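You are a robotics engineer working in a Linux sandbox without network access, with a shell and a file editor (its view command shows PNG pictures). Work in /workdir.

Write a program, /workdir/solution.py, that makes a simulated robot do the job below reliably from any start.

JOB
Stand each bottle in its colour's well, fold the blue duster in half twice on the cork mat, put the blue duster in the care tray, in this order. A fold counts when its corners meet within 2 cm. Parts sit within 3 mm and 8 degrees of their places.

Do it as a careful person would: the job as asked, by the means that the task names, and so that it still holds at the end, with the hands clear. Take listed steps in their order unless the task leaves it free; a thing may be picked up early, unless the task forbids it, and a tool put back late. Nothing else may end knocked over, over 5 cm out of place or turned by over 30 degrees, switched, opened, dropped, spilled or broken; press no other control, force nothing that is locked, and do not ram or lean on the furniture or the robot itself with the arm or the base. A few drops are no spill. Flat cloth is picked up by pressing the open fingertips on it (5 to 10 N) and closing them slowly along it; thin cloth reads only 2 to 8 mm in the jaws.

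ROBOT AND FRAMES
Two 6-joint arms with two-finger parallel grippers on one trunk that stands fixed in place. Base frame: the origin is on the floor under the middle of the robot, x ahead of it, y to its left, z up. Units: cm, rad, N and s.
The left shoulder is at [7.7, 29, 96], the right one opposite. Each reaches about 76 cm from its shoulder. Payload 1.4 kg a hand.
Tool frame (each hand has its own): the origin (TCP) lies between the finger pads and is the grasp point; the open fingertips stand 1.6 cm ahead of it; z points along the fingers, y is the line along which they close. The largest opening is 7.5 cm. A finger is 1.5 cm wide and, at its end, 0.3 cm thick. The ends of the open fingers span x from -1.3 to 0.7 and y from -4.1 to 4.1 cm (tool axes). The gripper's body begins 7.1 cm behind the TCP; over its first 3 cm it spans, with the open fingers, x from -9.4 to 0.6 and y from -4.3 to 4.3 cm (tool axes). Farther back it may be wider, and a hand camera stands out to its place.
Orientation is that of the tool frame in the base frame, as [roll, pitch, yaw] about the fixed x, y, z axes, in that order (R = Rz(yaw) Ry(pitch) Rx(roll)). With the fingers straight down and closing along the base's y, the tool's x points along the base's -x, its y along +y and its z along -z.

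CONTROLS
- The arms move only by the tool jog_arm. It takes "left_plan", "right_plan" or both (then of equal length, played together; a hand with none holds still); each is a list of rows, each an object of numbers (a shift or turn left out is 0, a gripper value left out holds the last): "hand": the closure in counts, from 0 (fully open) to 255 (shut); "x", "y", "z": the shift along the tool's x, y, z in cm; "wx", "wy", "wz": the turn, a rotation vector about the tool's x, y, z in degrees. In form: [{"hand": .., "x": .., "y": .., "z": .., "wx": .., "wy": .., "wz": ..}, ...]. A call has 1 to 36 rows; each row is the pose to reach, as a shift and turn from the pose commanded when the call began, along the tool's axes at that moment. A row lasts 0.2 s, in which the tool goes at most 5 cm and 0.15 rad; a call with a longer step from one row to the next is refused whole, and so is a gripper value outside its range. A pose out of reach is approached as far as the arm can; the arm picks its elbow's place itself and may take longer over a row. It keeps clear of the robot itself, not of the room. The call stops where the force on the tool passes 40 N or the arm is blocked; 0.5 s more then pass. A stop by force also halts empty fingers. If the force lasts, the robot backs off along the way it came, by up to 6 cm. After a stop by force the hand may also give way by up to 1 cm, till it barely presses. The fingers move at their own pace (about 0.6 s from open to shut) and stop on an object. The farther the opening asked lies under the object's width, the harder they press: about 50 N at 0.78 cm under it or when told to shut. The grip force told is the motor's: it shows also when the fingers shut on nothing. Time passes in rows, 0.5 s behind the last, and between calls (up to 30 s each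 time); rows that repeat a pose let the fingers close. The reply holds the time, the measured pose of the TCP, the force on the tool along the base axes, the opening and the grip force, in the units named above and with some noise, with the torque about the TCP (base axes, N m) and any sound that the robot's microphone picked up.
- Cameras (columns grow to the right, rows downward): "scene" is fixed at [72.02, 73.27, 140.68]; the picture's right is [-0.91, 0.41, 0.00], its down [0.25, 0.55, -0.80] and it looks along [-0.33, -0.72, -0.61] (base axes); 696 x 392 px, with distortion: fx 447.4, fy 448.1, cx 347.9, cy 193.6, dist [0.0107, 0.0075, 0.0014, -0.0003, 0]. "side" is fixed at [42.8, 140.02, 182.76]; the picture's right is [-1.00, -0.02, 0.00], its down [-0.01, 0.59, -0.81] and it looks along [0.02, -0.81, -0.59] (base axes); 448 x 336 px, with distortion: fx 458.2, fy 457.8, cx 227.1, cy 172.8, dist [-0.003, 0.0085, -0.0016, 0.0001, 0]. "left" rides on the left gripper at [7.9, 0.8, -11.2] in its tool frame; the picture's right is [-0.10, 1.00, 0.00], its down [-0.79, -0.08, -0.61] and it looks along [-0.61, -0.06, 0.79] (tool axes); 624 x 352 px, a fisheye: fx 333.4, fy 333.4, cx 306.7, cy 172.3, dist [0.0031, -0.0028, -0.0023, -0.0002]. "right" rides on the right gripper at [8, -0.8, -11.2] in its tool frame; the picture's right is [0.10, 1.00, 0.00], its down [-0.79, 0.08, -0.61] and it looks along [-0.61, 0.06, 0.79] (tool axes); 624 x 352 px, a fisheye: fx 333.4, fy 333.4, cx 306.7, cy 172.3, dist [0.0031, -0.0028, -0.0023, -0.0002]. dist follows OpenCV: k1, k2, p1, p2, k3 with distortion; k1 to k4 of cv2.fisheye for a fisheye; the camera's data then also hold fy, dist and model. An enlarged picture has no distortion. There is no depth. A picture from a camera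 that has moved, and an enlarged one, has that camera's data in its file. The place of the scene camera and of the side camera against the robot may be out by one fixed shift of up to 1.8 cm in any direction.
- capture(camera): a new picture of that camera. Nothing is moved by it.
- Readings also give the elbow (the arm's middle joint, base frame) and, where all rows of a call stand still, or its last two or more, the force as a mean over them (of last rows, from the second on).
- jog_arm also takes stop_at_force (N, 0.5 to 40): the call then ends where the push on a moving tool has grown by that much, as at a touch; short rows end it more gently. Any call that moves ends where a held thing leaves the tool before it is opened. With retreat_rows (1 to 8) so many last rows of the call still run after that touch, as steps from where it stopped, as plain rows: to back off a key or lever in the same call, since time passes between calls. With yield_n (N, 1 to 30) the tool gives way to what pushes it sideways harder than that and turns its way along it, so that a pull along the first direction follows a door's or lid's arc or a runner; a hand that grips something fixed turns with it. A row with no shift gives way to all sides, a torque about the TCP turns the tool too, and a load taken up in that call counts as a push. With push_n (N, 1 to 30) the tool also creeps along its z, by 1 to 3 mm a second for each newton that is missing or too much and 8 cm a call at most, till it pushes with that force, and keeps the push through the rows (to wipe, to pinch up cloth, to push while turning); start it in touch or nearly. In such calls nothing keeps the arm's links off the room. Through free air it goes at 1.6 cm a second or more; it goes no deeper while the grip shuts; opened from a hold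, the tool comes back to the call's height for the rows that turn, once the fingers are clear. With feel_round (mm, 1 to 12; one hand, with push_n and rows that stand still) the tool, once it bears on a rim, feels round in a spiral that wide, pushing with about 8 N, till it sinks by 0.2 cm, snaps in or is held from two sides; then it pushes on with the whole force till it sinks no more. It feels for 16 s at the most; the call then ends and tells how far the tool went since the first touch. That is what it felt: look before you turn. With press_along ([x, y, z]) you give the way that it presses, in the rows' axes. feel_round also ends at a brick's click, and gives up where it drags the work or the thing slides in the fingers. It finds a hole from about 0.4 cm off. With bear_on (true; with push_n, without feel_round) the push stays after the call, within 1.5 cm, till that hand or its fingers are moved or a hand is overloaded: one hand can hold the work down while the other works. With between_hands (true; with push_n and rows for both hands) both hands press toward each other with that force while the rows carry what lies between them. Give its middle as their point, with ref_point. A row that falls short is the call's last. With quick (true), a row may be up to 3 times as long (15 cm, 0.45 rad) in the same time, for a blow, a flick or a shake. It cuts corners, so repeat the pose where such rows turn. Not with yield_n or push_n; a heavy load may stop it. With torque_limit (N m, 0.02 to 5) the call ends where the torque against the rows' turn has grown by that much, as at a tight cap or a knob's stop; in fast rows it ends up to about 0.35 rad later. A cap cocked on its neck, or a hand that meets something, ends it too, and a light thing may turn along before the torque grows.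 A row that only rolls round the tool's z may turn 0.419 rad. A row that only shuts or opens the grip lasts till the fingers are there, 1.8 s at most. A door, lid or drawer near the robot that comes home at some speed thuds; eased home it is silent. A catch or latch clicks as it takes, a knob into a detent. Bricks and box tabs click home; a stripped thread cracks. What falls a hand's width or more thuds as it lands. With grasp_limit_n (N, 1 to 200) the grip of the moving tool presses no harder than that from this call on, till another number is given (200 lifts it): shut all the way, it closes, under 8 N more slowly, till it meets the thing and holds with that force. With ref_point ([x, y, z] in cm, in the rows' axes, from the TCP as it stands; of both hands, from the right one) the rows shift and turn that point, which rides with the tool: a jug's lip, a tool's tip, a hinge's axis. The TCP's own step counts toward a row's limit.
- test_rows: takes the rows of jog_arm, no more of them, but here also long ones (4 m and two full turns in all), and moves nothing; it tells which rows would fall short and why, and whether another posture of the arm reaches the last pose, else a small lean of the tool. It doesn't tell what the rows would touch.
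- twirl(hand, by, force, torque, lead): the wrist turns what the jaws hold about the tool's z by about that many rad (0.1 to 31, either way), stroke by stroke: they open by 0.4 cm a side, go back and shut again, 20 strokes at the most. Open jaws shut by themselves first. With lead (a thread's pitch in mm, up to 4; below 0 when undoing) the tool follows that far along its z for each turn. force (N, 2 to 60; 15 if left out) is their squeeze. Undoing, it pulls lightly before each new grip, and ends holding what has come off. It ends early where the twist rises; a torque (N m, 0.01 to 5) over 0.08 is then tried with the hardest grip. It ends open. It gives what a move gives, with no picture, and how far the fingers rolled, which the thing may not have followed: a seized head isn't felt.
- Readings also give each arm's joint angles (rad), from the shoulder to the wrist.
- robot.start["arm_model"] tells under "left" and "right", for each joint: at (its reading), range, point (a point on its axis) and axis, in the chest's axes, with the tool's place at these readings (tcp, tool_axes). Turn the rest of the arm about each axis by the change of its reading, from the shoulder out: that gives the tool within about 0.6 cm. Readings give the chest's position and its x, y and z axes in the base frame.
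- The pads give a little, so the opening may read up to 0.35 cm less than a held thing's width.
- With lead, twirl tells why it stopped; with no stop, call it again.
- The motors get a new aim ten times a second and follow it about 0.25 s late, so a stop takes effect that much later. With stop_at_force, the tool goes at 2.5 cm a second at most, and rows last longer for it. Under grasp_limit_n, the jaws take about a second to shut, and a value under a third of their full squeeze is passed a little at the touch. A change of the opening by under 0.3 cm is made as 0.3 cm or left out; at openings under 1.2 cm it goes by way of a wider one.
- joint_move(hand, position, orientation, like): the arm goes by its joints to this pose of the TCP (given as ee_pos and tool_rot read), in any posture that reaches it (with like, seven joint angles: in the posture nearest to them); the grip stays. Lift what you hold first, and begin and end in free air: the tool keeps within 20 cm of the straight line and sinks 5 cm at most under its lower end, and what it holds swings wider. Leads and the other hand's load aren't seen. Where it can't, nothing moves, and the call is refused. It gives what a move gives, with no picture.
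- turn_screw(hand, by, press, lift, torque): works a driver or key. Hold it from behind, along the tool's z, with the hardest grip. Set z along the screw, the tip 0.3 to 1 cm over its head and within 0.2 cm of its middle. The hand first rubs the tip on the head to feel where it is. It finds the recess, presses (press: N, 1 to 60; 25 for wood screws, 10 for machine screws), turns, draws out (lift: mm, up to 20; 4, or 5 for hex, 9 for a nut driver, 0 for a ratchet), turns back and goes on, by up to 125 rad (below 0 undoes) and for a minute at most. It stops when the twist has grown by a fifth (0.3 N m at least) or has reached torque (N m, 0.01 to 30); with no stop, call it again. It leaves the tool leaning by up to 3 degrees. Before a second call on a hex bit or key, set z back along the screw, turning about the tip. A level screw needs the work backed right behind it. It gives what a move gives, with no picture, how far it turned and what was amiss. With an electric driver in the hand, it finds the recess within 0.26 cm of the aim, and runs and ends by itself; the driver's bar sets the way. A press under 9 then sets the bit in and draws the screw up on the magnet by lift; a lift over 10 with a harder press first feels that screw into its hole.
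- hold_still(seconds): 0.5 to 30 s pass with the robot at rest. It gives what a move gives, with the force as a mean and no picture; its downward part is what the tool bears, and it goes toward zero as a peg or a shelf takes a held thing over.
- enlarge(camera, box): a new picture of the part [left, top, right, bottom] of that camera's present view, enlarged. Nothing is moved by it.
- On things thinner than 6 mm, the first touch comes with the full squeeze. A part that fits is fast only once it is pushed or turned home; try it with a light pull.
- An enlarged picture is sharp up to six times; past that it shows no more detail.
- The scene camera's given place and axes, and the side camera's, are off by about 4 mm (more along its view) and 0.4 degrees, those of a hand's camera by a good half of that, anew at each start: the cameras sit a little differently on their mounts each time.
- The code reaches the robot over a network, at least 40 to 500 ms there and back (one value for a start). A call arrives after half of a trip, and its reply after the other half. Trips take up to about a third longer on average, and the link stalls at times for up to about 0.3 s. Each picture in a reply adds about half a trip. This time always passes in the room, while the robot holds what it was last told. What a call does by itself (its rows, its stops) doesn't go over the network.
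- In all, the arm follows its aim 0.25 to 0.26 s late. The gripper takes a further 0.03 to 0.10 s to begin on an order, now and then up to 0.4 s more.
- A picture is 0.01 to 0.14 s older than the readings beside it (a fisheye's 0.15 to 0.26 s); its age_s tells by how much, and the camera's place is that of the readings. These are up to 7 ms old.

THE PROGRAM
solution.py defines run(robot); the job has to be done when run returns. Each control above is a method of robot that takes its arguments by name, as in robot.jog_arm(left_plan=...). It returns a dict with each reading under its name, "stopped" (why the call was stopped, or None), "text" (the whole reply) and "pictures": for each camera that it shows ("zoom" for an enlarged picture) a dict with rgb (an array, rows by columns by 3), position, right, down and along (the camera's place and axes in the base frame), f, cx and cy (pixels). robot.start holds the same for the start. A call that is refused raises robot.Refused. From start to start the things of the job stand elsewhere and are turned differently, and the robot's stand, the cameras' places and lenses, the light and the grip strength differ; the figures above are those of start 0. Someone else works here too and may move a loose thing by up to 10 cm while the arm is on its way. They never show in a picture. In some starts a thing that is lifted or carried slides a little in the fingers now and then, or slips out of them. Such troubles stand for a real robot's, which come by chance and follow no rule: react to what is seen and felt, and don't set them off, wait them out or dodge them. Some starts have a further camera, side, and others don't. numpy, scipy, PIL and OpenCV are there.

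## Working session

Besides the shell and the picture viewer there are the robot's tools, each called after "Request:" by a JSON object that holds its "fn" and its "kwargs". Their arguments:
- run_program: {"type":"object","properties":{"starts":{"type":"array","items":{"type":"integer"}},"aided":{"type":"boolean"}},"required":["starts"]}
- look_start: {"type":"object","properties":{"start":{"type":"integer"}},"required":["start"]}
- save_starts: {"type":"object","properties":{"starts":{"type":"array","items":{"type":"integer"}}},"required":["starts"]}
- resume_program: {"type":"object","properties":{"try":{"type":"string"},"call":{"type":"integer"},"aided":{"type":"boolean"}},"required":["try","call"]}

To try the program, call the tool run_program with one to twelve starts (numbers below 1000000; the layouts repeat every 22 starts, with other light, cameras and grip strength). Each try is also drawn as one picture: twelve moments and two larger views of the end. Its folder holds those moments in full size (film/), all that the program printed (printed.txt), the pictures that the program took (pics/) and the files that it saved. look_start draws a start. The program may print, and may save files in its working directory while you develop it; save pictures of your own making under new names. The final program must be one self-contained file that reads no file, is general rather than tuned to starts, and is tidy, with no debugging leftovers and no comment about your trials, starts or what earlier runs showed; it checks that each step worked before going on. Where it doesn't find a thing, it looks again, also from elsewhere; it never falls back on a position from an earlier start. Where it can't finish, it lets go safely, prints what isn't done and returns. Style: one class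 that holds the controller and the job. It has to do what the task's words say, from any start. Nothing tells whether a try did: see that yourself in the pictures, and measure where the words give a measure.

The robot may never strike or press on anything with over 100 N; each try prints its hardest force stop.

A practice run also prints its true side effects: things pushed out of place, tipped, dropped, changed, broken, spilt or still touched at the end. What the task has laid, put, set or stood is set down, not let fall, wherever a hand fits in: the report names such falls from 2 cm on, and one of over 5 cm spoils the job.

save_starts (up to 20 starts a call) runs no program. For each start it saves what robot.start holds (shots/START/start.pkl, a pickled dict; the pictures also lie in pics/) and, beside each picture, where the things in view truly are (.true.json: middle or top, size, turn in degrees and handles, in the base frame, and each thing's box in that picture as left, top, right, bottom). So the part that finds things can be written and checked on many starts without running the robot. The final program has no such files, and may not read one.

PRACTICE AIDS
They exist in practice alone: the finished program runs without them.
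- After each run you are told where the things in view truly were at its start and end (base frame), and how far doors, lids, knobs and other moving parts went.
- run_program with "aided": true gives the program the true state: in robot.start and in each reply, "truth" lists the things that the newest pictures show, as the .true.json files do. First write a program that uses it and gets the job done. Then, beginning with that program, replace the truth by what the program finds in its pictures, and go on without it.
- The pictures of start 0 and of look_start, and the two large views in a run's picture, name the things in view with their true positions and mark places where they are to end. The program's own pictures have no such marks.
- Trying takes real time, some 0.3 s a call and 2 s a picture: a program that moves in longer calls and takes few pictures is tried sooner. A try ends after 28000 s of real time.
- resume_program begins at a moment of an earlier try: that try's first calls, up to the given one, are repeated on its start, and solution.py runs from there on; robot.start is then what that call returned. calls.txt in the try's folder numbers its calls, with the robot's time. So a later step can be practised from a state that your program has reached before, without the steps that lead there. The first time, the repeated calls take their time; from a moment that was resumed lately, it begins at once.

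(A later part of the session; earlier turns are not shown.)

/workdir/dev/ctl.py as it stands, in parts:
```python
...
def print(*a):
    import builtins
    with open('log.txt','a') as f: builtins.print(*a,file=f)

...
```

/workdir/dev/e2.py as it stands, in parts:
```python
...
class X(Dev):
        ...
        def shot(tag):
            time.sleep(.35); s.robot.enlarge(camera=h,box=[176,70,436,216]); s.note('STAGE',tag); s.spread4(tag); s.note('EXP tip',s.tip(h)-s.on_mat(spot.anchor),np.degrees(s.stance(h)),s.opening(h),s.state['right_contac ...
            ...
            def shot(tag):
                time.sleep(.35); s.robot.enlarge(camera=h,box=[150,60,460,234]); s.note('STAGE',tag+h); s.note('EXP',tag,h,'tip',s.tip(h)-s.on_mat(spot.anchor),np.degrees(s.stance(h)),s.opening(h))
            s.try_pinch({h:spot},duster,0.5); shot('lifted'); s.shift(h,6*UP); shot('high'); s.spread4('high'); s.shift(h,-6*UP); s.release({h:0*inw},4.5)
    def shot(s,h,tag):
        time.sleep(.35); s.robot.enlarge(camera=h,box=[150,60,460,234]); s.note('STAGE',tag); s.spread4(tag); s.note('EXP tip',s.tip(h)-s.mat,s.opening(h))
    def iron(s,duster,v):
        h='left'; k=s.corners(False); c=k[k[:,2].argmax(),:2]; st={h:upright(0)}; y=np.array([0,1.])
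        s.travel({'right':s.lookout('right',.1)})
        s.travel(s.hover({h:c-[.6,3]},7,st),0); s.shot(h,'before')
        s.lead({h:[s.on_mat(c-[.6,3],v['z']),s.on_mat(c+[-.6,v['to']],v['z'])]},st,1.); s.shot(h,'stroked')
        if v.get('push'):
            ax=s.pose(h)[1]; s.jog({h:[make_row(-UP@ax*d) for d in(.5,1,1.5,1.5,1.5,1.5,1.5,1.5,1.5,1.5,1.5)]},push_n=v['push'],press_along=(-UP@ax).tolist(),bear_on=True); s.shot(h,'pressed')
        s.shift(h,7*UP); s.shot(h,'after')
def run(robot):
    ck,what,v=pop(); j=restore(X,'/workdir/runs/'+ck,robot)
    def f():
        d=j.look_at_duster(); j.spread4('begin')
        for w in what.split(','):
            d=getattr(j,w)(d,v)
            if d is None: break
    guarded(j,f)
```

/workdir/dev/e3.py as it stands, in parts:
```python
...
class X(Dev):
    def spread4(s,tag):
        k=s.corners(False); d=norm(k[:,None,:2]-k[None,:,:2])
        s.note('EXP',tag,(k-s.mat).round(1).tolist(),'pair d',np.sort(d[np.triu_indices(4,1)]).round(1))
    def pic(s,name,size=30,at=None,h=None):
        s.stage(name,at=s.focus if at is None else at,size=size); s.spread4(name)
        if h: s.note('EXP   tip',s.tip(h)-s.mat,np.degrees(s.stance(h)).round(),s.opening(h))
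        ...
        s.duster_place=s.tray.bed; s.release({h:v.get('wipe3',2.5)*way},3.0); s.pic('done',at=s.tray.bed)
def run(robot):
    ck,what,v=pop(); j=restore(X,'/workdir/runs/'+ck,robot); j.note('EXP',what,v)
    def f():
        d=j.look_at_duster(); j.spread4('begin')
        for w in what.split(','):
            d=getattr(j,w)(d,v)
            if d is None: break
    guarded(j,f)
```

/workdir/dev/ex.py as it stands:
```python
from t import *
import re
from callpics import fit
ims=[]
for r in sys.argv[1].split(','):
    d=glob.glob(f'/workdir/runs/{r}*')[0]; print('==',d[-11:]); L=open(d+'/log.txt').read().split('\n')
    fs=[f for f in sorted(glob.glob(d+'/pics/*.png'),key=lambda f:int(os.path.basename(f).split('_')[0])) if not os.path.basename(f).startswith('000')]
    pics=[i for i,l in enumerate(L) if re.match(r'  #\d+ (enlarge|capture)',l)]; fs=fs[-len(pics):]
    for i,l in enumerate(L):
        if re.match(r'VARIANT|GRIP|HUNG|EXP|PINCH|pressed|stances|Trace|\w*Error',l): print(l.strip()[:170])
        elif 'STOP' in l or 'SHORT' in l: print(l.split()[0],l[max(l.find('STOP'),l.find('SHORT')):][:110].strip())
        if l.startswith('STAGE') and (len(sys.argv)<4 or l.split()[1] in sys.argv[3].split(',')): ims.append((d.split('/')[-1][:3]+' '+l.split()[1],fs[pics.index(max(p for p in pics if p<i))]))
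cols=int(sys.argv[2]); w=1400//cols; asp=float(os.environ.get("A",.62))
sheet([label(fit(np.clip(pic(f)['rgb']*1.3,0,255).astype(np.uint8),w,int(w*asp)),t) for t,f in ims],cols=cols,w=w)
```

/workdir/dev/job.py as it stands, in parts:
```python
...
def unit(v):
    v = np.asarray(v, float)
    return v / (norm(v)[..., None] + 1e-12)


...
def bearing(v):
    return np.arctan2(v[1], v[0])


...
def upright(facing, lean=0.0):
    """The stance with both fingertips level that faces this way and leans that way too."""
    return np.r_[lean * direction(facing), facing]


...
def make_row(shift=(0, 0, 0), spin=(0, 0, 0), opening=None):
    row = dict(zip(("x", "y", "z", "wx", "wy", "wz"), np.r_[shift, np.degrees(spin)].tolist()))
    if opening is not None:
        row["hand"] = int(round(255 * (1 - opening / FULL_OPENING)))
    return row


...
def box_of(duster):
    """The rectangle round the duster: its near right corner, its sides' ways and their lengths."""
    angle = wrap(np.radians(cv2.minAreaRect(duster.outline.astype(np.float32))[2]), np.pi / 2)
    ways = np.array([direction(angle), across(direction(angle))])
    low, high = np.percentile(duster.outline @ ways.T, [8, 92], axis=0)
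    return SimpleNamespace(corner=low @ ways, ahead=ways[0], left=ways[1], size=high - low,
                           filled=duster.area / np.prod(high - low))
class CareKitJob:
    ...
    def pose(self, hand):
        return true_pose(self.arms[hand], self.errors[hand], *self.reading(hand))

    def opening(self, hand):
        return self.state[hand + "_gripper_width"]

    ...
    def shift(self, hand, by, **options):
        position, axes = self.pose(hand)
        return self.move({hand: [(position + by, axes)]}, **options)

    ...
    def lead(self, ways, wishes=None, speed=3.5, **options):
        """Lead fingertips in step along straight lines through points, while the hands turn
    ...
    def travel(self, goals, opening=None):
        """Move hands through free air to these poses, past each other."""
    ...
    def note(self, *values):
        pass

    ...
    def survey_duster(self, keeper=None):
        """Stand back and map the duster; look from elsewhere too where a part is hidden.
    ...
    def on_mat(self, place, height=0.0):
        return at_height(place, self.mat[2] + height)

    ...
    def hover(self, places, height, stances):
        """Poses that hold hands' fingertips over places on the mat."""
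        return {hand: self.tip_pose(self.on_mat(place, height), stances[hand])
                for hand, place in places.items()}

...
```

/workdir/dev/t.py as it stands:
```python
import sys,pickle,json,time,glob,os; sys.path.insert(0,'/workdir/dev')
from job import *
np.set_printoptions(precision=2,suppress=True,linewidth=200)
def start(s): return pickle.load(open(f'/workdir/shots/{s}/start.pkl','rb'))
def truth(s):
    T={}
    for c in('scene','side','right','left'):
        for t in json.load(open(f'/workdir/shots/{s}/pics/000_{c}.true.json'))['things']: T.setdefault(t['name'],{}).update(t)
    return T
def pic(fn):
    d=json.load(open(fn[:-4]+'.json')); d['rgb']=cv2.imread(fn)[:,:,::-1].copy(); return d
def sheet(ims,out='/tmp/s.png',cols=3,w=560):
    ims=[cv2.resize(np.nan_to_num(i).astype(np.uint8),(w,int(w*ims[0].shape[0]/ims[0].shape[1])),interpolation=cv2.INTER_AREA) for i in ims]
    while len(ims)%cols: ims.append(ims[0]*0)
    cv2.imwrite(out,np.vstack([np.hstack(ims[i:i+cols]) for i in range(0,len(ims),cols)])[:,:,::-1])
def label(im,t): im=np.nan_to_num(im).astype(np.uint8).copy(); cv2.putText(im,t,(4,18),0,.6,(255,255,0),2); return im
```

```bash
cd /workdir; A=1 python3 dev/ex.py 070,071 4
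```

```text
== 070_start11
EXP page,stow {}
EXP begin ((-5.10, 10.50, 1.20), (-5.60, 9.20, 0.10), (-5.40, -18.70, 0.10), (-6.20, -17.70, 1.50)) pair d [ 1.3  1.4 26.9 27.9 28.2 29.2]
EXP box [-19.4  -19.01] [14.7  29.57]
stances {left: [3. 0. 1.]} 0.00 0.47
pressed left [ 0.13 -0.65  0.28]
PINCH True left w0.26
EXP pinched ((-5.10, 9.80, 1.00), (-5.60, 9.20, 0.10), (-7.10, -17.40, 2.20), (-7.80, -17.20, 3.80)) pair d [ 0.7  0.8 26.5 26.6 27.1 27.3]
EXP   tip [-12.17 -16.27   1.88] [3. 7. 0.] 0.26
EXP placed ((-5.10, 9.80, 1.00), (-5.60, 9.20, 0.10), (-6.90, 6.10, 4.90), (-7.70, 7.40, 5.50)) pair d [0.8 1.5 2.8 3.4 3.5 4.1]
EXP   tip [-12.28   6.54   4.21] [  0. -52.   0.] 0.22
EXP opened ((-5.10, 9.80, 1.00), (-5.60, 9.20, 0.10), (-6.60, 6.70, 3.30), (-7.10, 9.10, 3.80)) pair d [0.8 1.5 2.1 2.5 2.7 3.4]
EXP   tip [-12.23   6.48   4.22] [  0. -52.   0.] 2.04
EXP box [-19.64  -4.95] [14.8 15. ] 1.01
EXP fold2 ((-4.90, 9.80, 0.20), (-5.00, 9.60, 0.10), (-6.60, 8.50, 2.10), (-6.70, 10.40, 1.40)) pair d [0.2 1.9 1.9 1.9 1.9 2.1]
stances {right: [17.  0.  1.]} 0.01 0.00
pressed right [0.51 1.49 0.21]
PINCH True right w0.3
EXP pinched3 ((-4.60, 10.40, 0.20), (-4.70, 10.30, 0.10), (-5.40, 7.70, 2.10), (-6.20, 10.50, 1.40)) pair d [0.1 1.5 1.6 2.7 2.8 2.9]
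EXP   tip [-12.36  -1.05   1.87] [17. 11. -1.] 0.30
EXP lifted3 ((-5.00, -1.00, 0.20), (-5.10, -1.10, 0.10), (-5.40, -3.30, 1.90), (-6.60, -0.90, 1.40)) pair d [0.1 1.5 1.6 2.2 2.3 2.7]
EXP   tip [-12.52 -10.45   6.1 ] [16. 11. -1.] 0.30
EXP in ((-3.70, -34.50, 0.60), (-3.70, -34.60, 0.40), (-2.60, -38.00, 2.20), (-5.00, -35.00, 1.70)) pair d [0.1 1.4 1.4 3.6 3.7 3.8]
EXP   tip [ -8.14 -47.9    2.69] [-1. 28.  3.] 0.30
EXP done ((-3.70, -34.50, 0.60), (-3.70, -34.50, 0.40), (-2.60, -38.00, 2.20), (-5.00, -35.00, 1.70)) pair d [0.  1.4 1.4 3.7 3.7 3.8]
== 071_start11
EXP page,stow {lean: 0.60, place: (4, 3), part: 0.40, step3: 0.30}
EXP begin ((-5.10, 10.50, 1.20), (-5.60, 9.20, 0.10), (-5.40, -18.70, 0.10), (-6.20, -17.70, 1.50)) pair d [ 1.3  1.4 26.9 27.9 28.2 29.2]
EXP box [-19.4  -19.01] [14.7  29.57]
stances {left: [0. 0. 0.]} 0.00 0.47
pressed left [-0.01 -0.49  0.26]
PINCH True left w0.3
EXP pinched ((-5.10, 9.90, 0.90), (-5.60, 9.20, 0.10), (-7.20, -18.40, 1.90), (-8.20, -17.30, 3.80)) pair d [ 0.9  1.5 26.6 27.4 27.6 28.4]
EXP   tip [-13.73 -16.15   2.01] [0. 8. 1.] 0.30
EXP placed ((-5.10, 9.90, 1.00), (-5.60, 9.20, 0.10), (-7.80, 6.20, 2.50), (-7.80, 8.60, 3.50)) pair d [0.9 2.3 2.4 3.  3.7 4.6]
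EXP   tip [-13.51   6.56   3.26] [  1. -34.   0.] 0.26
EXP opened ((-4.90, 9.90, 0.20), (-5.00, 9.60, 0.10), (-7.80, 6.90, 2.30), (-7.40, 8.90, 3.10)) pair d [0.3 2.  2.5 2.7 3.9 4.2]
EXP   tip [-13.55   6.45   3.15] [  0. -35.   0.] 1.96
EXP box [-19.68  -5.17] [14.67 15.42] 1.00
EXP fold2 ((-4.90, 9.90, 0.20), (-4.90, 9.60, 0.10), (-7.70, 7.50, 1.50), (-8.00, 10.30, 1.20)) pair d [0.3 2.8 3.1 3.2 3.5 3.7]
stances {right: [16. -0. -0.]} 0.01 -0.91
pressed right [0.65 1.68 0.2 ]
PINCH True right w0.33
EXP pinched3 ((-4.90, 9.70, 0.30), (-5.00, 9.50, 0.10), (-7.50, 7.60, 1.10), (-7.90, 10.20, 1.30)) pair d [0.2 2.6 3.  3.  3.1 3.3]
EXP   tip [-12.35  -1.49   1.4 ] [16.  7. -1.] 0.33
EXP lifted3 ((-5.50, -1.80, 0.20), (-5.60, -2.10, 0.10), (-7.90, -3.90, 0.70), (-8.50, -1.30, 1.30)) pair d [0.3 2.7 2.9 3.  3.  3.2]
EXP   tip [-12.64 -10.67   6.22] [16.  7. -1.] 0.33
EXP in ((-3.80, -35.50, 0.60), (-3.80, -35.40, 0.40), (-2.80, -38.40, 1.80), (-6.70, -35.80, 1.70)) pair d [0.1 2.9 2.9 3.1 3.2 4.7]
EXP   tip [ -8.31 -48.11   2.84] [-1. 28.  3.] 0.33
EXP done ((-3.80, -35.40, 0.60), (-3.80, -35.30, 0.40), (-3.00, -38.10, 1.80), (-6.70, -35.80, 1.70)) pair d [0.1 2.8 2.9 2.9 2.9 4.4]
```

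View /tmp/s.png

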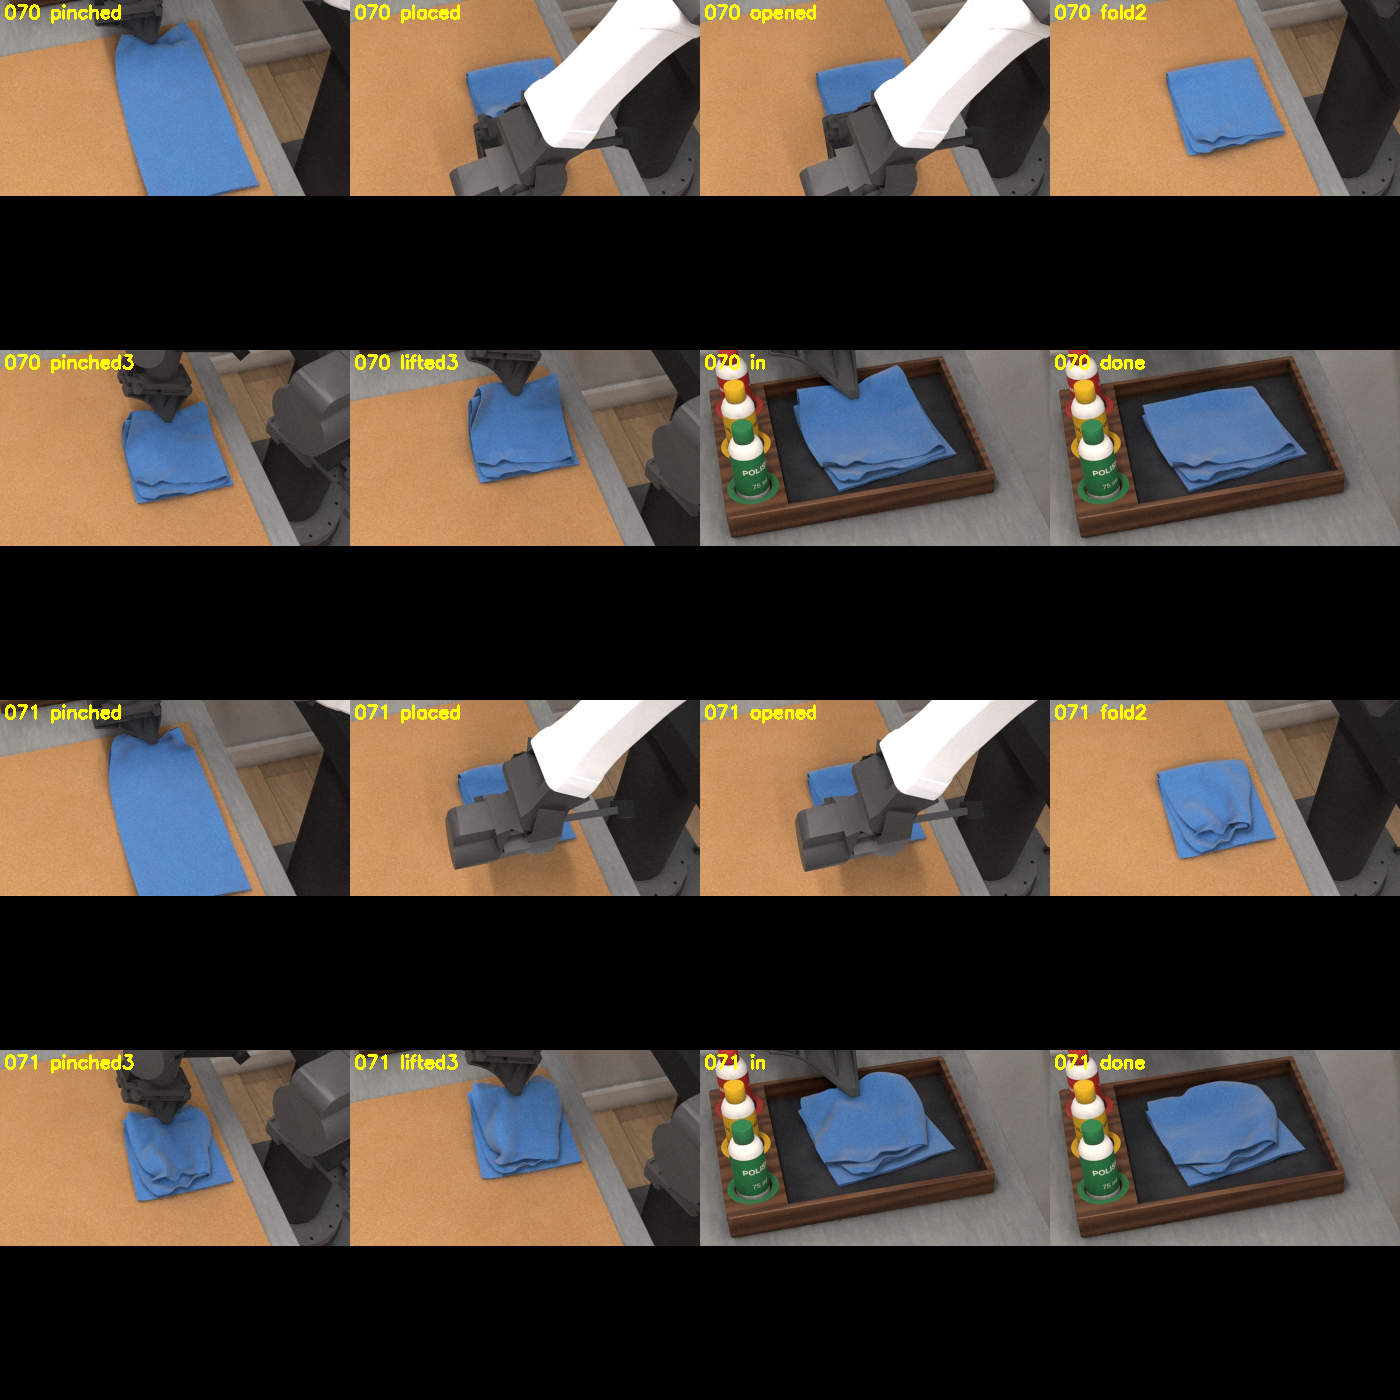

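```bash
cd /workdir; ls runs/070_start11/*.pkl; python3 - <<'EOF'
s=open('dev/e3.py').read()
s=s.replace("def run(robot):",'''    def shot(s,h,tag):
        time.sleep(.35); s.robot.enlarge(camera=h,box=[150,60,460,234]); s.note('STAGE',tag); s.spread4(tag); s.note('EXP   tip',s.tip(h)-s.mat,s.opening(h))
    def iron(s,duster,v):
        h='left'; b=box_of(duster); c=b.corner+b.size[0]*b.ahead+b.size[1]*b.left; out=unit(b.ahead+b.left); st={h:upright(bearing(out))}; s.focus=c-5*out
        s.travel(s.hover({h:c-7*out},7,st),v.get('open',0)); s.shot(h,'before')
        for z in v['z']:
            s.lead({h:[s.on_mat(c-7*out,3),s.on_mat(c-6*out,z+.3)]},st,2.)
            s.lead({h:[s.on_mat(c-4*out,z),s.on_mat(c-.5*out,z)]},st,1.); s.shot(h,'stroked')
            s.lead({h:[s.on_mat(c+1.5*out,z),s.on_mat(c+2*out,4),s.on_mat(c-7*out,7)]},st,1.5); s.shot(h,'after')
        d=s.survey_duster(); b=box_of(d); s.note('EXP box',b.corner-s.mat[:2],b.size,b.filled); s.pic('ironed',size=20)
    def dab(s,duster,v):
        h='left'; b=box_of(duster); c=b.corner+b.size[0]*b.ahead+b.size[1]*b.left; out=unit(b.ahead+b.left); st={h:upright(bearing(out))}; s.focus=c-5*out
        s.travel(s.hover({h:c-7*out},7,st),v.get('open',0)); s.shot(h,'before')
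        for d in v['d']:
            s.lead({h:[s.on_mat(c-(d+1.5)*out,1.5),s.on_mat(c-d*out,1.)]},st,2.)
            ax=s.pose(h)[1]; s.jog({h:[make_row(-UP@ax*d) for d in(.5,1,1.5,1.5,1.5,1.5,1.5,1.5,1.5,1.5,1.5)]},push_n=v.get('push',8),press_along=(-UP@ax).tolist(),bear_on=True); s.shot(h,'pressed')
            s.shift(h,3*UP)
        s.shift(h,5*UP); s.shot(h,'after')
        d=s.survey_duster(); b=box_of(d); s.note('EXP box',b.corner-s.mat[:2],b.size,b.filled); s.pic('ironed',size=20)
def run(robot):''')
open('dev/e3.py','w').write(s)
EOF
cp dev/e3.py solution.py; grep CHECK runs/070_start11/log.txt
```

```text
runs/070_start11/calls.pkl
runs/070_start11/ck201.pkl
runs/070_start11/map182.pkl
runs/070_start11/map200.pkl
CHECKPOINT 201 
```

```bash
cd /workdir; cat > queue.txt <<'EOF'
('070_start11/ck201.pkl','iron',{'z':(0.8,0.4,0.0)})
('070_start11/ck201.pkl','dab',{'d':(3,1.5,0.5)})
EOF
```

```text
(no output)
```

Request:
{"fn": "resume_program", "kwargs": {"try": "070_start11", "call": 201, "aided": true}}

```text
start 11: the program ran to its end; ended at 350 s after 25 calls; force stops 0; side effects: none; picture: runs/072_start11/film.png
truly, at the start (base frame, cm): polish bottle middle [67.3, -16.8, 79.4], turned 1.0 degrees; fret oil bottle middle [33.9, -12.4, 79.4], turned -151.0 degrees; cleaner bottle middle [40.3, -12.6, 79.4], turned -101.0 degrees; blue duster middle [54.0, 10.0, 76.6], its own corners [[58.5, 11.9, 74.4], [50.7, 18.8, 74.4], [58.8, 12.7, 80.2], [51.2, -2.8, 74.5]], 22% lying open; cork mat top [53.0, 12.5, 74.3], turned -90.0 degrees; care tray top [44.0, -30.0, 74.6], turned -90.0 degrees; care tray middle [47.0, -30.0, 75.5], turned -90.0 degrees
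truly, at the end (base frame, cm): polish bottle middle [58.5, -22.7, 80.0], turned -60.0 degrees; fret oil bottle middle [58.6, -30.0, 80.0], turned 179.0 degrees; cleaner bottle middle [58.6, -37.5, 80.0], turned -150.0 degrees; blue duster middle [49.3, 23.6, 74.7], its own corners [[55.8, 30.3, 74.5], [55.7, 30.1, 74.4], [55.8, 30.5, 76.3], [54.6, 31.3, 75.4]], 26% lying open; cork mat top [53.0, 12.5, 74.3], turned -90.0 degrees; care tray top [44.0, -30.0, 74.6], turned -90.0 degrees; care tray middle [47.0, -30.0, 75.5], turned -90.0 degrees; yellow plug middle [37.2, 45.2, 74.6], turned 90.0 degrees; red plug middle [42.0, 44.2, 74.6], turned 90.0 degrees; green plug middle [46.8, 47.6, 74.6], turned 90.0 degrees
```

Request:
{"fn": "resume_program", "kwargs": {"try": "070_start11", "call": 201, "aided": true}}

```text
start 11: the program ran to its end; ended at 345 s after 24 calls; force stops 0; side effects: none; picture: runs/073_start11/film.png
truly, at the start (base frame, cm): polish bottle middle [67.3, -16.8, 79.4], turned 1.0 degrees; fret oil bottle middle [33.9, -12.4, 79.4], turned -151.0 degrees; cleaner bottle middle [40.3, -12.6, 79.4], turned -101.0 degrees; blue duster middle [54.0, 10.0, 76.6], its own corners [[58.5, 11.9, 74.4], [50.7, 18.8, 74.4], [58.8, 12.7, 80.2], [51.2, -2.8, 74.5]], 22% lying open; cork mat top [53.0, 12.5, 74.3], turned -90.0 degrees; care tray top [44.0, -30.0, 74.6], turned -90.0 degrees; care tray middle [47.0, -30.0, 75.5], turned -90.0 degrees
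truly, at the end (base frame, cm): polish bottle middle [58.5, -22.7, 80.0], turned -60.0 degrees; fret oil bottle middle [58.6, -30.0, 80.0], turned 179.0 degrees; cleaner bottle middle [58.6, -37.5, 80.0], turned -150.0 degrees; blue duster middle [41.0, 15.7, 74.7], its own corners [[48.1, 22.4, 74.6], [48.0, 22.1, 74.4], [46.7, 21.6, 76.0], [46.5, 22.8, 75.7]], 25% lying open; cork mat top [53.0, 12.5, 74.3], turned -90.0 degrees; care tray top [44.0, -30.0, 74.6], turned -90.0 degrees; care tray middle [47.0, -30.0, 75.5], turned -90.0 degrees; yellow plug middle [37.2, 45.2, 74.6], turned 90.0 degrees; red plug middle [42.0, 44.2, 74.6], turned 90.0 degrees
```

```bash
cd /workdir; A=.57 python3 dev/ex.py 072,073 4
```

```text
== 072_start11
EXP iron {z: (0.80, 0.40, 0.00)}
EXP begin ((-4.90, 9.80, 0.20), (-5.00, 9.60, 0.10), (-6.60, 8.50, 2.10), (-6.70, 10.40, 1.40)) pair d [0.2 1.9 1.9 1.9 1.9 2.1]
EXP before ((-4.90, 9.80, 0.20), (-5.00, 9.60, 0.10), (-6.60, 8.50, 2.10), (-6.70, 10.40, 1.40)) pair d [0.2 1.9 1.9 1.9 1.9 2.1]
EXP   tip [-9.81  5.07  6.93] 0.00
EXP stroked ((-4.90, 9.80, 0.20), (-5.00, 9.60, 0.10), (-6.00, 9.40, 1.90), (-6.70, 10.50, 1.30)) pair d [0.2 1.  1.2 1.3 1.9 1.9]
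EXP   tip [-4.94  9.53  0.81] 0.00
EXP after ((-4.90, 9.80, 0.20), (-5.00, 9.60, 0.10), (-6.00, 9.40, 1.90), (-6.70, 10.50, 1.30)) pair d [0.2 1.  1.2 1.3 1.9 1.9]
EXP   tip [-9.76  5.23  6.81] 0.00
EXP stroked ((-2.40, 12.60, 0.20), (-2.50, 12.40, 0.10), (-3.20, 12.50, 2.30), (-3.80, 13.60, 1.20)) pair d [0.2 0.7 0.8 1.3 1.7 1.8]
EXP   tip [-5.21  9.53  0.55] 0.00
EXP after ((-1.20, 13.90, 0.20), (-1.20, 13.70, 0.10), (-1.80, 13.80, 2.20), (-2.50, 14.90, 1.20)) pair d [0.2 0.6 0.6 1.3 1.6 1.8]
EXP   tip [-9.79  5.21  6.4 ] 0.00
EXP stroked ((1.30, 16.40, 0.20), (1.20, 16.20, 0.10), (1.40, 16.80, 2.20), (0.10, 17.50, 1.10)) pair d [0.2 0.4 0.6 1.5 1.6 1.7]
EXP   tip [-5.31  9.4   0.4 ] 0.00
EXP after ((2.80, 17.80, 0.20), (2.70, 17.60, 0.10), (2.80, 18.00, 2.00), (1.60, 18.80, 1.10)) pair d [0.2 0.2 0.4 1.4 1.6 1.6]
EXP   tip [-9.45  5.39  6.41] 0.00
EXP box [-11.46   3.41] [14.93 14.84] 0.97
EXP ironed ((2.80, 17.80, 0.20), (2.70, 17.60, 0.10), (2.80, 18.00, 2.00), (1.60, 18.80, 1.10)) pair d [0.2 0.2 0.4 1.4 1.6 1.6]
== 073_start11
EXP dab {d: (3, 1.50, 0.50)}
EXP begin ((-4.90, 9.80, 0.20), (-5.00, 9.60, 0.10), (-6.60, 8.50, 2.10), (-6.70, 10.40, 1.40)) pair d [0.2 1.9 1.9 1.9 1.9 2.1]
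EXP before ((-4.90, 9.80, 0.20), (-5.00, 9.60, 0.10), (-6.60, 8.50, 2.10), (-6.70, 10.40, 1.40)) pair d [0.2 1.9 1.9 1.9 1.9 2.1]
EXP   tip [-9.86  5.02  6.91] 0.00
EXP pressed ((-4.90, 9.80, 0.20), (-5.00, 9.60, 0.10), (-6.50, 9.50, 0.40), (-6.70, 10.10, 1.40)) pair d [0.2 0.6 1.5 1.6 1.8 1.8]
EXP   tip [-6.92  7.92  0.38] 0.00
EXP pressed ((-4.90, 9.80, 0.20), (-5.00, 9.60, 0.10), (-6.30, 9.20, 1.50), (-6.60, 10.10, 1.40)) pair d [0.2 0.9 1.4 1.5 1.7 1.7]
EXP   tip [-5.29  8.68  0.28] 0.00
EXP pressed ((-5.00, 9.80, 0.20), (-5.00, 9.60, 0.10), (-6.40, 9.10, 2.00), (-6.50, 10.30, 1.50)) pair d [0.2 1.2 1.5 1.6 1.6 1.7]
EXP   tip [-4.42  9.54 -0.02] 0.00
EXP after ((-4.90, 9.90, 0.30), (-5.00, 9.60, 0.10), (-6.30, 9.10, 1.70), (-6.50, 10.30, 1.40)) pair d [0.3 1.2 1.4 1.6 1.6 1.7]
EXP   tip [-4.82  9.54  5.65] 0.00
EXP box [-19.61  -5.  ] [14.8 15.2] 1.00
EXP ironed ((-4.90, 9.90, 0.30), (-5.00, 9.60, 0.10), (-6.30, 9.10, 1.70), (-6.50, 10.30, 1.40)) pair d [0.3 1.2 1.4 1.6 1.6 1.7]
```

View /tmp/s.png

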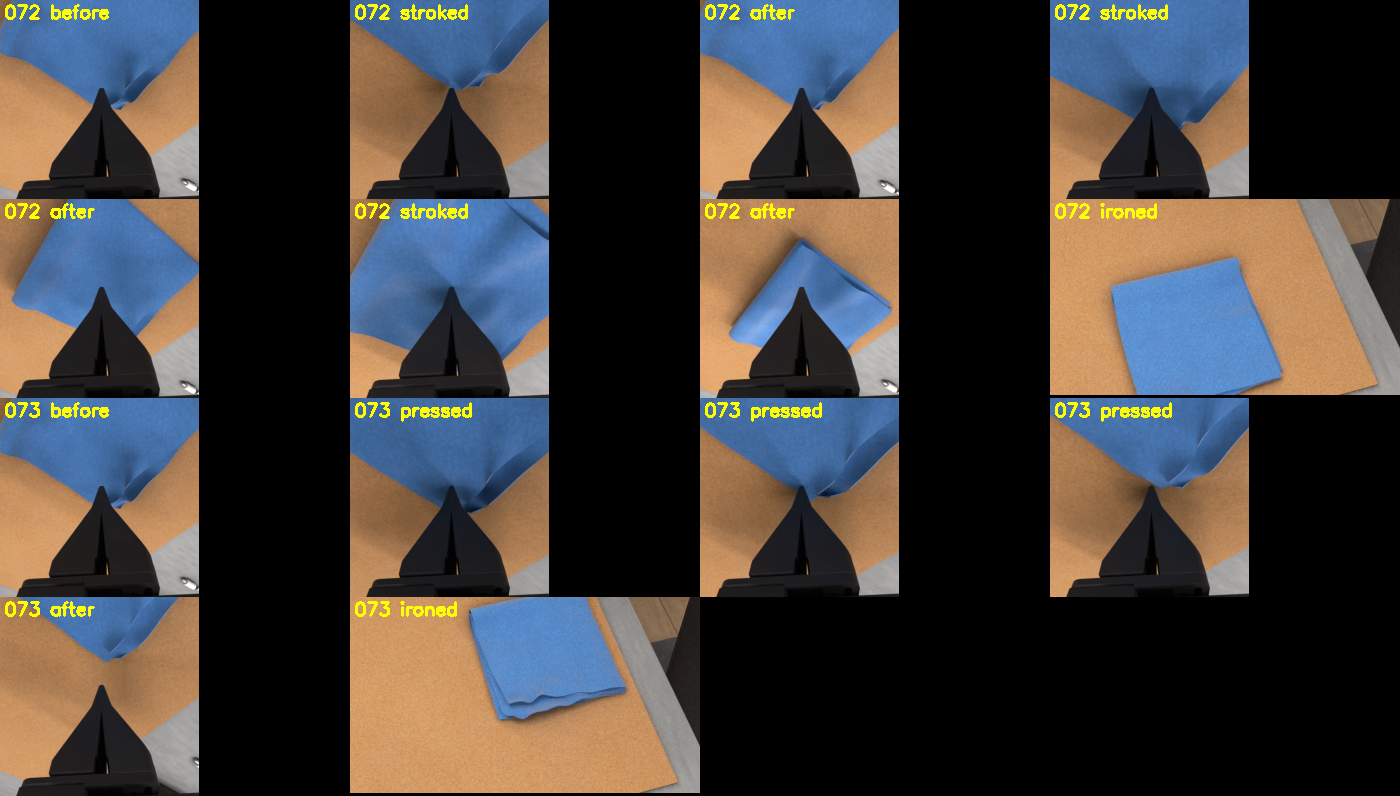

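```bash
cd /workdir; python3 - <<'EOF'
import glob,re,ast
for d in sorted(glob.glob('runs/053_*')+glob.glob('runs/054_*')):
    L=open(d+'/log.txt').read().split('\n'); last=None; out=[]
    for l in L:
        if l.startswith('TRUE corners'): last=l
        if l.startswith('CHECKPOINT'):
            k=re.search(r'corners (\(.*\)) open',last).group(1); k=ast.literal_eval(k); k=sorted(k,key=lambda p:(p[0]>-5,-p[1]))
            out.append(l.split()[1]+':'+' '.join('(%.1f,%.1f z%.1f)'%tuple(p) for p in k)); break
    print(d[5:],*out)
EOF
cat dev/dg.py; python3 dev/dg.py 055 | cut -c1-260
```

```text
053_start0 219:(-16.9,10.6 z0.8) (-18.9,-18.5 z0.5) (7.2,6.2 z3.7) (8.2,-13.9 z2.1)
053_start1 117:(-8.1,17.6 z0.1) (-16.1,-10.5 z0.1) (14.3,11.0 z3.4) (9.8,-15.7 z1.0)
053_start11 128:(-13.2,13.9 z0.2) (-16.3,-14.7 z1.1) (5.1,5.2 z1.2) (6.6,-16.8 z3.7)
053_start16
053_start19
053_start2 134:(-5.5,14.9 z0.3) (-15.6,-13.1 z0.1) (5.2,7.4 z0.2) (7.4,-18.6 z2.9)
053_start3 175:(-12.4,10.1 z0.1) (-11.7,-19.2 z0.1) (11.8,7.5 z3.5) (9.5,-16.5 z1.1)
053_start4 139:(-19.4,7.3 z0.8) (-14.8,-21.5 z0.8) (6.3,8.5 z3.4) (12.0,-13.5 z1.2)
053_start6
053_start7 116:(-10.2,10.1 z0.2) (-11.7,-18.6 z1.0) (10.3,7.6 z0.3) (12.4,-18.5 z4.1)
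053_start8
053_start9
054_start7
from t import *
import re
for d in sorted(glob.glob(f'/workdir/runs/{sys.argv[1]}*'),key=lambda d:int(d.split('start')[-1].split('_')[0])):
    out=[]
    for l in open(d+'/log.txt'):
        l=l.strip()
        if l.startswith('BOX'): out.append('\n B'+l.split()[1]+l.split()[2][0]+' '+re.sub(r'\s+',' ',l[l.rfind('['):]))
        elif l.startswith('PINCH'): out.append(l.replace('PINCH ','P').replace('left ','l').replace('right ','r').replace('True','+').replace('False','-'))
        elif l.startswith('HUNG'): out.append(re.sub(r' w[\d.]+','',l).replace('HUNG span ','H').replace('left corner','l').replace('right corner','r'))
        elif l.startswith('SIGHT'): out.append('S'+re.sub(r'\s+',' ',l[l.rfind('['):]))
        elif l.startswith('STAGE'): out.append(l.split()[1])
        elif l.startswith(('BOTTLES','EXP','END')): out.append(l)
        elif 'STOP' in l and 'stop_at_force' not in l: out.append('STOP'+l.split()[0]+l[l.find('STOP')+4:][:40])
        elif 'SHORT' in l: out.append('short'+l.split()[0])
    print('==',d.split('/')[-1],' '.join(out))
== 055_start0 
 B0N [ 9.29 17.81] 0.75 P+ rw0.16 P+ lw0.34 H33.7 l1 d1.8 r3 d2.6 
 B0l [23.14 27.45] 0.74 P+ lw0.16 rw0.16 H27.7 l2 d0.3 r3 d0.8 P+ lw0.18 rw0.18 H27.1 l2 d3.8 r3 d0.2 P+ lw0.18 rw0.18 H26.7 l2 d1.3 r3 d0.9 P+ lw0.19 rw0.18 H25.1 l2 d2.1 r3 d1.0 P+ lw0.32 rw0.31 H22.5 l2 d1.7 r3 d2.5 H22.4 l2 d1.7 r3 d2.5 
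 B0N [22.4 29. ] 0.99 P+ lw0.22 rw0.23 H23.8 l1 d2.5 r0 d2.4 P+ lw0.19 rw0.18 H27.5 l1 d1.8 r0 d2.8 P+ lw0.18 rw0.16 H26.0 l1 d2.4 r0 d0.3 P+ lw0.22 rw0.18 H26.0 l1 d0.6 r0 d3.5 END ok 760.10 2490.71
== 055_start1 BOTTLES a bottle could not be stood in its well 
 B0N [10.92 19.09] 0.83 P+ rw0.25 P+ lw0.34 H31.4 l1 d3.8 r3 d1.3 
 B0l [21.83 21.6 ] 0.72 P+ rw0.18 H23.2 l1 d3.9 r2 d1.0 
 B0r [23.19 23.34] 0.96 P+ lw0.27 H25.2 l3 d1.2 r2 d0.7 
 B0l [29.34 29.14] 0.97 P+ lw0.16 rw0.2 H26.0 l0 d2.0 r1 d1.3 P+ lw0.29 rw0.18 H24.6 l0 d2.6 r1 d2.5 P+ lw0.32 rw0.2 H22.2 l0 d3.7 r1 d2.3 H22.1 l0 d3.7 r1 d2.4 
 B0N [24.98 29. ] 0.94 P+ lw0.22 rw0.16 H26.3 l3 d0.9 r2 d0.7 P+ lw0.23 rw0.2 H26.1 l3 d0.9 r2 d0.5 P+ lw0.22 rw0.23 H26.1 l3 d0.8 r2 d0.6 P+ lw0.22 rw0.18 H25.2 l3 d0.8 r2 d1.0 END ok 748.50 2487.01
== 055_start2 
 B0N [ 8.9 20.72] 0.83 P+ rw0.27 P+ lw0.29 H28.9 l1 d1.4 r3 d4.3 
 B0l [22.41 25.8 ] 0.68 P+ rw0.11 H21.6 l1 d1.8 r0 d0.8 
 B0r [22.39 21.12] 0.82 P+ lw0.17 H26.8 l3 d0.6 r0 d0.7 
 B0l [29.2 29.4] 0.98 P+ lw0.15 rw0.21 H26.7 l2 d0.4 r1 d0.8 P+ lw0.17 rw0.25 H26.0 l2 d0.7 r1 d1.2 P+ lw0.17 rw0.21 H25.0 l2 d0.5 r1 d0.7 P+ lw0.19 rw0.19 H26.9 l2 d0.6 r1 d2.8 P+ lw0.17 rw0.21 H26.0 l2 d2.4 r1 d2.4 P+ lw0.38 rw0.4 H21.6 l2 d3.0 r1 d1.2 H22.0
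 B0N [23.02 29.45] 0.98 P+ lw0.21 rw0.25 H24.1 l3 d1.9 r0 d2.1 P+ lw0.21 rw0.19 H26.1 l3 d2.2 r0 d0.6 P+ lw0.27 rw0.17 H26.5 l3 d1.7 r0 d2.2 P+ lw0.23 rw0.17 H27.0 l3 d1.8 r0 d1.2 P+ lw0.27 rw0.17 H26.7 l3 d1.9 r0 d1.6 END ok 762.60 2712.62
== 055_start6 
 B0N [ 8.46 19.29] 0.89 P+ rw0.34 P+ lw0.34 H26.4 l1 d2.2 r3 d4.6 
 B0l [10.95 29.27] 0.80 P+ rw0.15 H22.3 l1 d3.0 r0 d0.3 
 B0r [23.05 26.75] 0.91 P+ lw0.23 rw0.2 H24.1 l2 d3.0 r3 d2.0 P+ lw0.25 rw0.21 H20.8 l2 d4.7 r3 d5.1 H20.9 l2 d4.7 r3 d5.1 
 B0N [22. 29.] 0.96 P+ lw0.28 rw0.23 H26.8 l1 d0.3 r0 d0.2 P+ lw0.24 rw0.16 H26.4 l1 d0.7 r0 d0.7 P+ lw0.2 rw0.2 H27.4 l1 d1.6 r0 d0.6 P+ lw0.28 rw0.2 H26.8 l1 d0.3 r0 d0.6 P+ lw0.22 rw0.16 H27.6 l1 d0.8 r0 d0.7 P+ lw0.29 rw0.22 H23.3 l1 d0.4 r0 d2.3 P+ lw0.45
 B0N [18.71 25.42] 0.81 P+ rw0.26 P+ lw0.24 H27.9 l2 d2.2 r3 d0.5 
 B0l [26.56 29.01] 0.86 
 B0N [26.38 28.46] 0.87 P+ rw0.26 P+ lw0.31 H26.0 l1 d0.6 r0 d1.6 END ok 754.10 2743.91
== 055_start7 
 B0N [10.49 21.06] 0.82 P+ rw0.19 P+ lw0.15 H39.9 l1 d1.8 r3 d0.4 
 B0l [27.45 26.02] 0.74 P+ rw0.15 H26.4 l1 d1.7 r2 d1.1 
 B0r [24.37 29.09] 0.99 P+ lw0.19 rw0.23 H27.1 l0 d0.2 r3 d1.1 P+ lw0.15 rw0.23 H26.7 l0 d0.3 r3 d1.0 P+ lw0.15 rw0.23 H26.6 l0 d0.5 r3 d0.8 P+ lw0.15 rw0.23 H26.3 l0 d0.5 r3 d0.6 P+ lw0.23 rw0.3 H23.5 l0 d3.1 r3 d1.3 STOP#312 stopped in row 14 (right hand): t
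 B0N [23.9 27.6] 0.90 P+ lw0.15 rw0.15 H27.0 l1 d0.7 r2 d0.4 P+ lw0.15 rw0.15 H27.0 l1 d1.1 r2 d0.8 P+ lw0.19 rw0.15 H27.4 l1 d1.2 r2 d0.5 P+ lw0.19 rw0.19 H26.8 l1 d0.7 r2 d0.5 END ok 761.40 2770.09
== 055_start8 STOP#74 stopped in row 4 (right hand): the held BOTTLES a bottle could not be stood in its well 
 B0N [ 8.62 21.66] 0.86 P+ rw0.24 P+ lw0.32 H26.6 l1 d5.5 r3 d3.9 
 B0l [15.47 17.39] 0.84 P+ rw0.16 H15.2 l1 d5.6 r0 d1.1 
 B0r [22.85 18.61] 0.88 P+ lw0.16 H25.2 l3 d0.6 r0 d0.8 
 B0l [28.8 29. ] 0.96 P+ lw0.12 rw0.24 H26.8 l2 d0.6 r1 d1.3 P+ lw0.24 rw0.24 H23.0 l2 d3.1 r1 d1.9 STOP#352 stopped in row 9 (right hand): the held P+ lw0.24 rw0.48 H19.9 l2 d4.9 r1 d1.6 H19.9 l2 d4.9 r1 d1.5 
 B0N [24.61 29.11] 0.92 P+ lw0.2 rw0.16 H27.1 l3 d1.1 r0 d0.5 END ok 763.60 2116.65
== 055_start9 
 B0N [ 6.96 20.98] 0.88 P+ rw0.18 P+ lw0.33 H29.2 l1 d1.7 r3 d0.8 
 B0l [16.96 30.06] 0.73 P+ rw0.15 H20.0 l1 d1.7 r0 d0.7 
 B0r [19.92 24.91] 0.89 P+ lw0.18 H24.5 l3 d0.4 r0 d0.8 
 B0l [28.89 28.4 ] 0.96 P+ lw0.18 rw0.18 H25.8 l2 d0.9 r1 d0.7 P+ lw0.18 rw0.26 H26.9 l2 d0.6 r1 d0.6 P+ lw0.15 rw0.18 H26.1 l2 d0.2 r1 d0.4 P+ lw0.15 rw0.18 H27.7 l2 d0.3 r1 d1.8 P+ lw0.18 rw0.18 H27.3 l2 d1.4 r1 d1.5 P+ lw0.22 rw0.22 H23.5 l2 d3.1 r1 d1.7 P+
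 B0N [20.64 23.26] 0.77 P+ rw0.15 P+ lw0.18 H32.9 l2 d1.9 r0 d5.4 END ok 754.60 2478.71
== 055_start10 
 B0N [ 8.79 19.77] 0.74 P+ rw0.27 P+ lw0.34 H31.8 l1 d1.6 r3 d0.9 
 B0l [20.8 24.51] 0.78 P+ rw0.23 H20.4 l1 d1.5 r0 d0.5 
 B0r [21.93 20.89] 0.94 short#145 P+ lw0.27 H25.3 l3 d0.3 r0 d0.5 
 B0l [29.35 28.79] 0.96 P+ lw0.2 rw0.24 H26.9 l2 d1.2 r1 d0.1 P+ lw0.23 rw0.16 H27.5 l2 d0.5 r1 d2.2 P+ lw0.26 rw0.2 H24.3 l2 d3.4 r1 d2.3 P+ lw0.29 rw0.26 H21.5 l2 d5.2 r1 d3.0 H21.9 l2 d5.2 r1 d3.0 
 B0N [23.55 28.37] 0.97 P+ lw0.26 rw0.2 H27.0 l3 d1.1 r0 d1.1 P+ lw0.23 rw0.2 H25.3 l3 d0.8 r0 d1.9 P+ lw0.27 rw0.16 H26.9 l3 d1.7 r0 d1.6 P+ lw0.2 rw0.2 H26.7 l3 d1.5 r0 d1.9 P+ lw0.26 rw0.2 H27.5 l3 d1.4 r0 d2.0 P+ lw0.32 rw0.2 H23.7 l3 d2.1 r0 d3.5 P+ lw0.2
== 055_start13 short#11 
 B0N [ 9.43 20.71] 0.76 P+ rw0.25 P+ lw0.5 H29.7 l1 d2.2 r3 d4.6 
 B0l [19.99 13.84] 0.74 P+ rw0.17 H21.6 l1 d2.2 r2 d1.2 
 B0r [23.13 28.03] 0.92 P+ lw0.28 rw0.23 H24.1 l0 d3.1 r3 d1.1 P+ lw0.35 rw0.2 H20.0 l0 d4.6 r3 d4.0 H20.2 l0 d4.6 r3 d4.0 
 B0N [22.21 28.05] 0.96 P+ lw0.17 rw0.17 H27.2 l1 d0.9 r2 d0.2 P+ lw0.17 rw0.2 H26.5 l1 d0.7 r2 d0.4 P+ lw0.2 rw0.2 H26.3 l1 d0.6 r2 d0.3 P+ lw0.2 rw0.25 H27.2 l1 d0.6 r2 d0.4 P+ lw0.2 rw0.17 H26.6 l1 d0.6 r2 d0.5 STOP#376 stopped in row 14 (left hand): the he
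 B0N [22.21 29.41] 0.98 P+ lw0.17 rw0.2 H26.8 l0 d0.9 r3 d0.9 P+ lw0.17 rw0.23 H26.7 l0 d1.6 r3 d0.5 END ok 729.50 2772.31
== 055_start15 
 B0N [ 8.55 21.43] 0.88 P+ rw0.22 P+ lw0.24 H30.5 l1 d3.4 r3 d3.1 
 B0l [22.94 22.55] 0.77 P+ rw0.17 H23.9 l1 d3.3 r0 d1.8 
 B0r [24.2 21.91] 0.82 P+ lw0.18 H26.0 l3 d0.3 r0 d1.8 
 B0l [29.38 29.18] 0.96 P+ lw0.18 rw0.2 H26.7 l2 d1.2 r1 d0.5 STOP#200 stopped in row 14 (right hand): the hel P+ lw0.24 rw0.18 H24.2 l2 d3.0 r1 d3.1 P+ lw0.24 rw0.36 H20.8 l2 d4.2 r1 d1.5 H20.8 l2 d4.2 r1 d1.5 
 B0N [16.93 24.65] 0.82 P+ rw0.19 P+ lw0.25 H28.4 l3 d0.1 r0 d7.1 
 B0l [27.63 28.88] 0.96 P+ lw0.17 rw0.19 H25.8 l2 d1.4 r1 d0.8 P+ lw0.18 rw0.18 H26.2 l2 d1.8 r1 d1.9 P+ lw0.17 rw0.18 H27.3 l2 d1.9 r1 d2.7 P+ lw0.17 rw0.19 H27.1 l2 d1.1 r1 d2.1 P+ lw0.18 rw0.19 H27.7 l2 d1.0 r1 d2.3 P+ lw0.24 rw0.86 H24.0 l2 d2.8 r1 d1.8 EN
== 055_start16 
 B0N [ 7.98 23.39] 0.85 P+ rw0.24 P+ lw0.21 H31.5 l1 d2.8 r3 d3.4 
 B0l [16.58 32.1 ] 0.74 short#360 STOP#361 stopped in row 1 (right hand): the arm  STOP#362 stopped in row 3 (right hand): the arm  P- rw0.0 STOP#373 stopped in row 3 (right hand): the arm  P+ rw0.21 short#375 H16.4 l1 d2.8 r2 d3.0 
 B0r [23.62 29.21] 1.00 P+ lw0.21 rw0.21 H27.1 l0 d0.6 r3 d1.6 P+ lw0.17 rw0.28 H25.1 l0 d0.6 r3 d0.8 P+ lw0.17 rw0.17 H26.7 l0 d0.7 r3 d1.3 short#476 P- lw4.2 rw4.17 
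 B0N [15.4 29.2] 0.98 P+ rw0.17 P- lw0.0 H0.0 r3 d3.2 
 B0r [25.13 10.15] 0.84 P+ lw0.17 H34.3 l1 d2.8 r3 d3.3 
 B0l [26.23 22.29] 0.71 P+ rw0.17 H24.2 l1 d3.3 r2 d2.1 
 B0r [27.2 26.47] 0.94 END ok 722.50 2340.80
== 055_start19 
 B0N [ 8.8 19.38] 0.79 P+ rw0.24 P+ lw0.28 H27.2 l1 d2.5 r3 d0.5 
 B0l [ 9.9 24.66] 0.88 P+ rw0.07 H20.0 l1 d2.2 r2 d2.6 
 B0r [24.85 22.58] 0.83 P+ lw0.28 H26.1 l3 d1.2 r2 d2.6 
 B0l [24.59 29. ] 0.98 
 B0N [24.64 29.35] 1.00 P+ lw0.17 rw0.17 H26.7 l0 d0.3 r1 d2.2 P+ lw0.17 rw0.21 H27.6 l0 d0.5 r2 d0.8 
 B0N [20.01 27.2 ] 0.79 P+ rw0.17 P+ lw0.66 H31.8 l0 d2.5 r2 d8.6 
 B0l [16.44 27.56] 0.73 P+ rw0.24 H22.4 l0 d2.5 r3 d1.2 
 B0r [25.93 24.96] 0.96 
 B0N [26.34 24.69] 0.97 P+ rw0.17 P+ lw0.24 H20.8 l1 d1.8 r2 d0.5 
 B0l [25.1 27.9] 0.94 
 B0N [24.76 28.11] 0.95 P+ rw0.24 P+ lw0.17 H25.1 l0 d1.3 r3 d1.3 
 B0l [24.86 29.21] 0.97 
 B0N [24.94 29.37] 0.99 P+ rw0.17 P+ lw0.24 H26.0 l1 d3.0 r2 d2.1 
 B0l [23.99 29.62] 0.93 P+ lw0.17 rw0.17 H26.8 l0 d1.1 r3 d1.6 P+ lw0.24 rw0.35 H23.8 l0 d3.0 r2 d1.9 
 B0N [20.22 25.52] 0.78 P+ rw0.24 P+ lw0.24 H31.6 l0 d2.8 r2 d5.6 
 B0l [15.84 28.03] 0.73 P+ rw0.21 H21.2 l0 d2.9 r1 d1.8 
 B0r [29.09 24.03] 0.85 P+ lw0.17 H24.7 l2 d0.5 r1 d1.9 END ok 746.20 2789.14
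```

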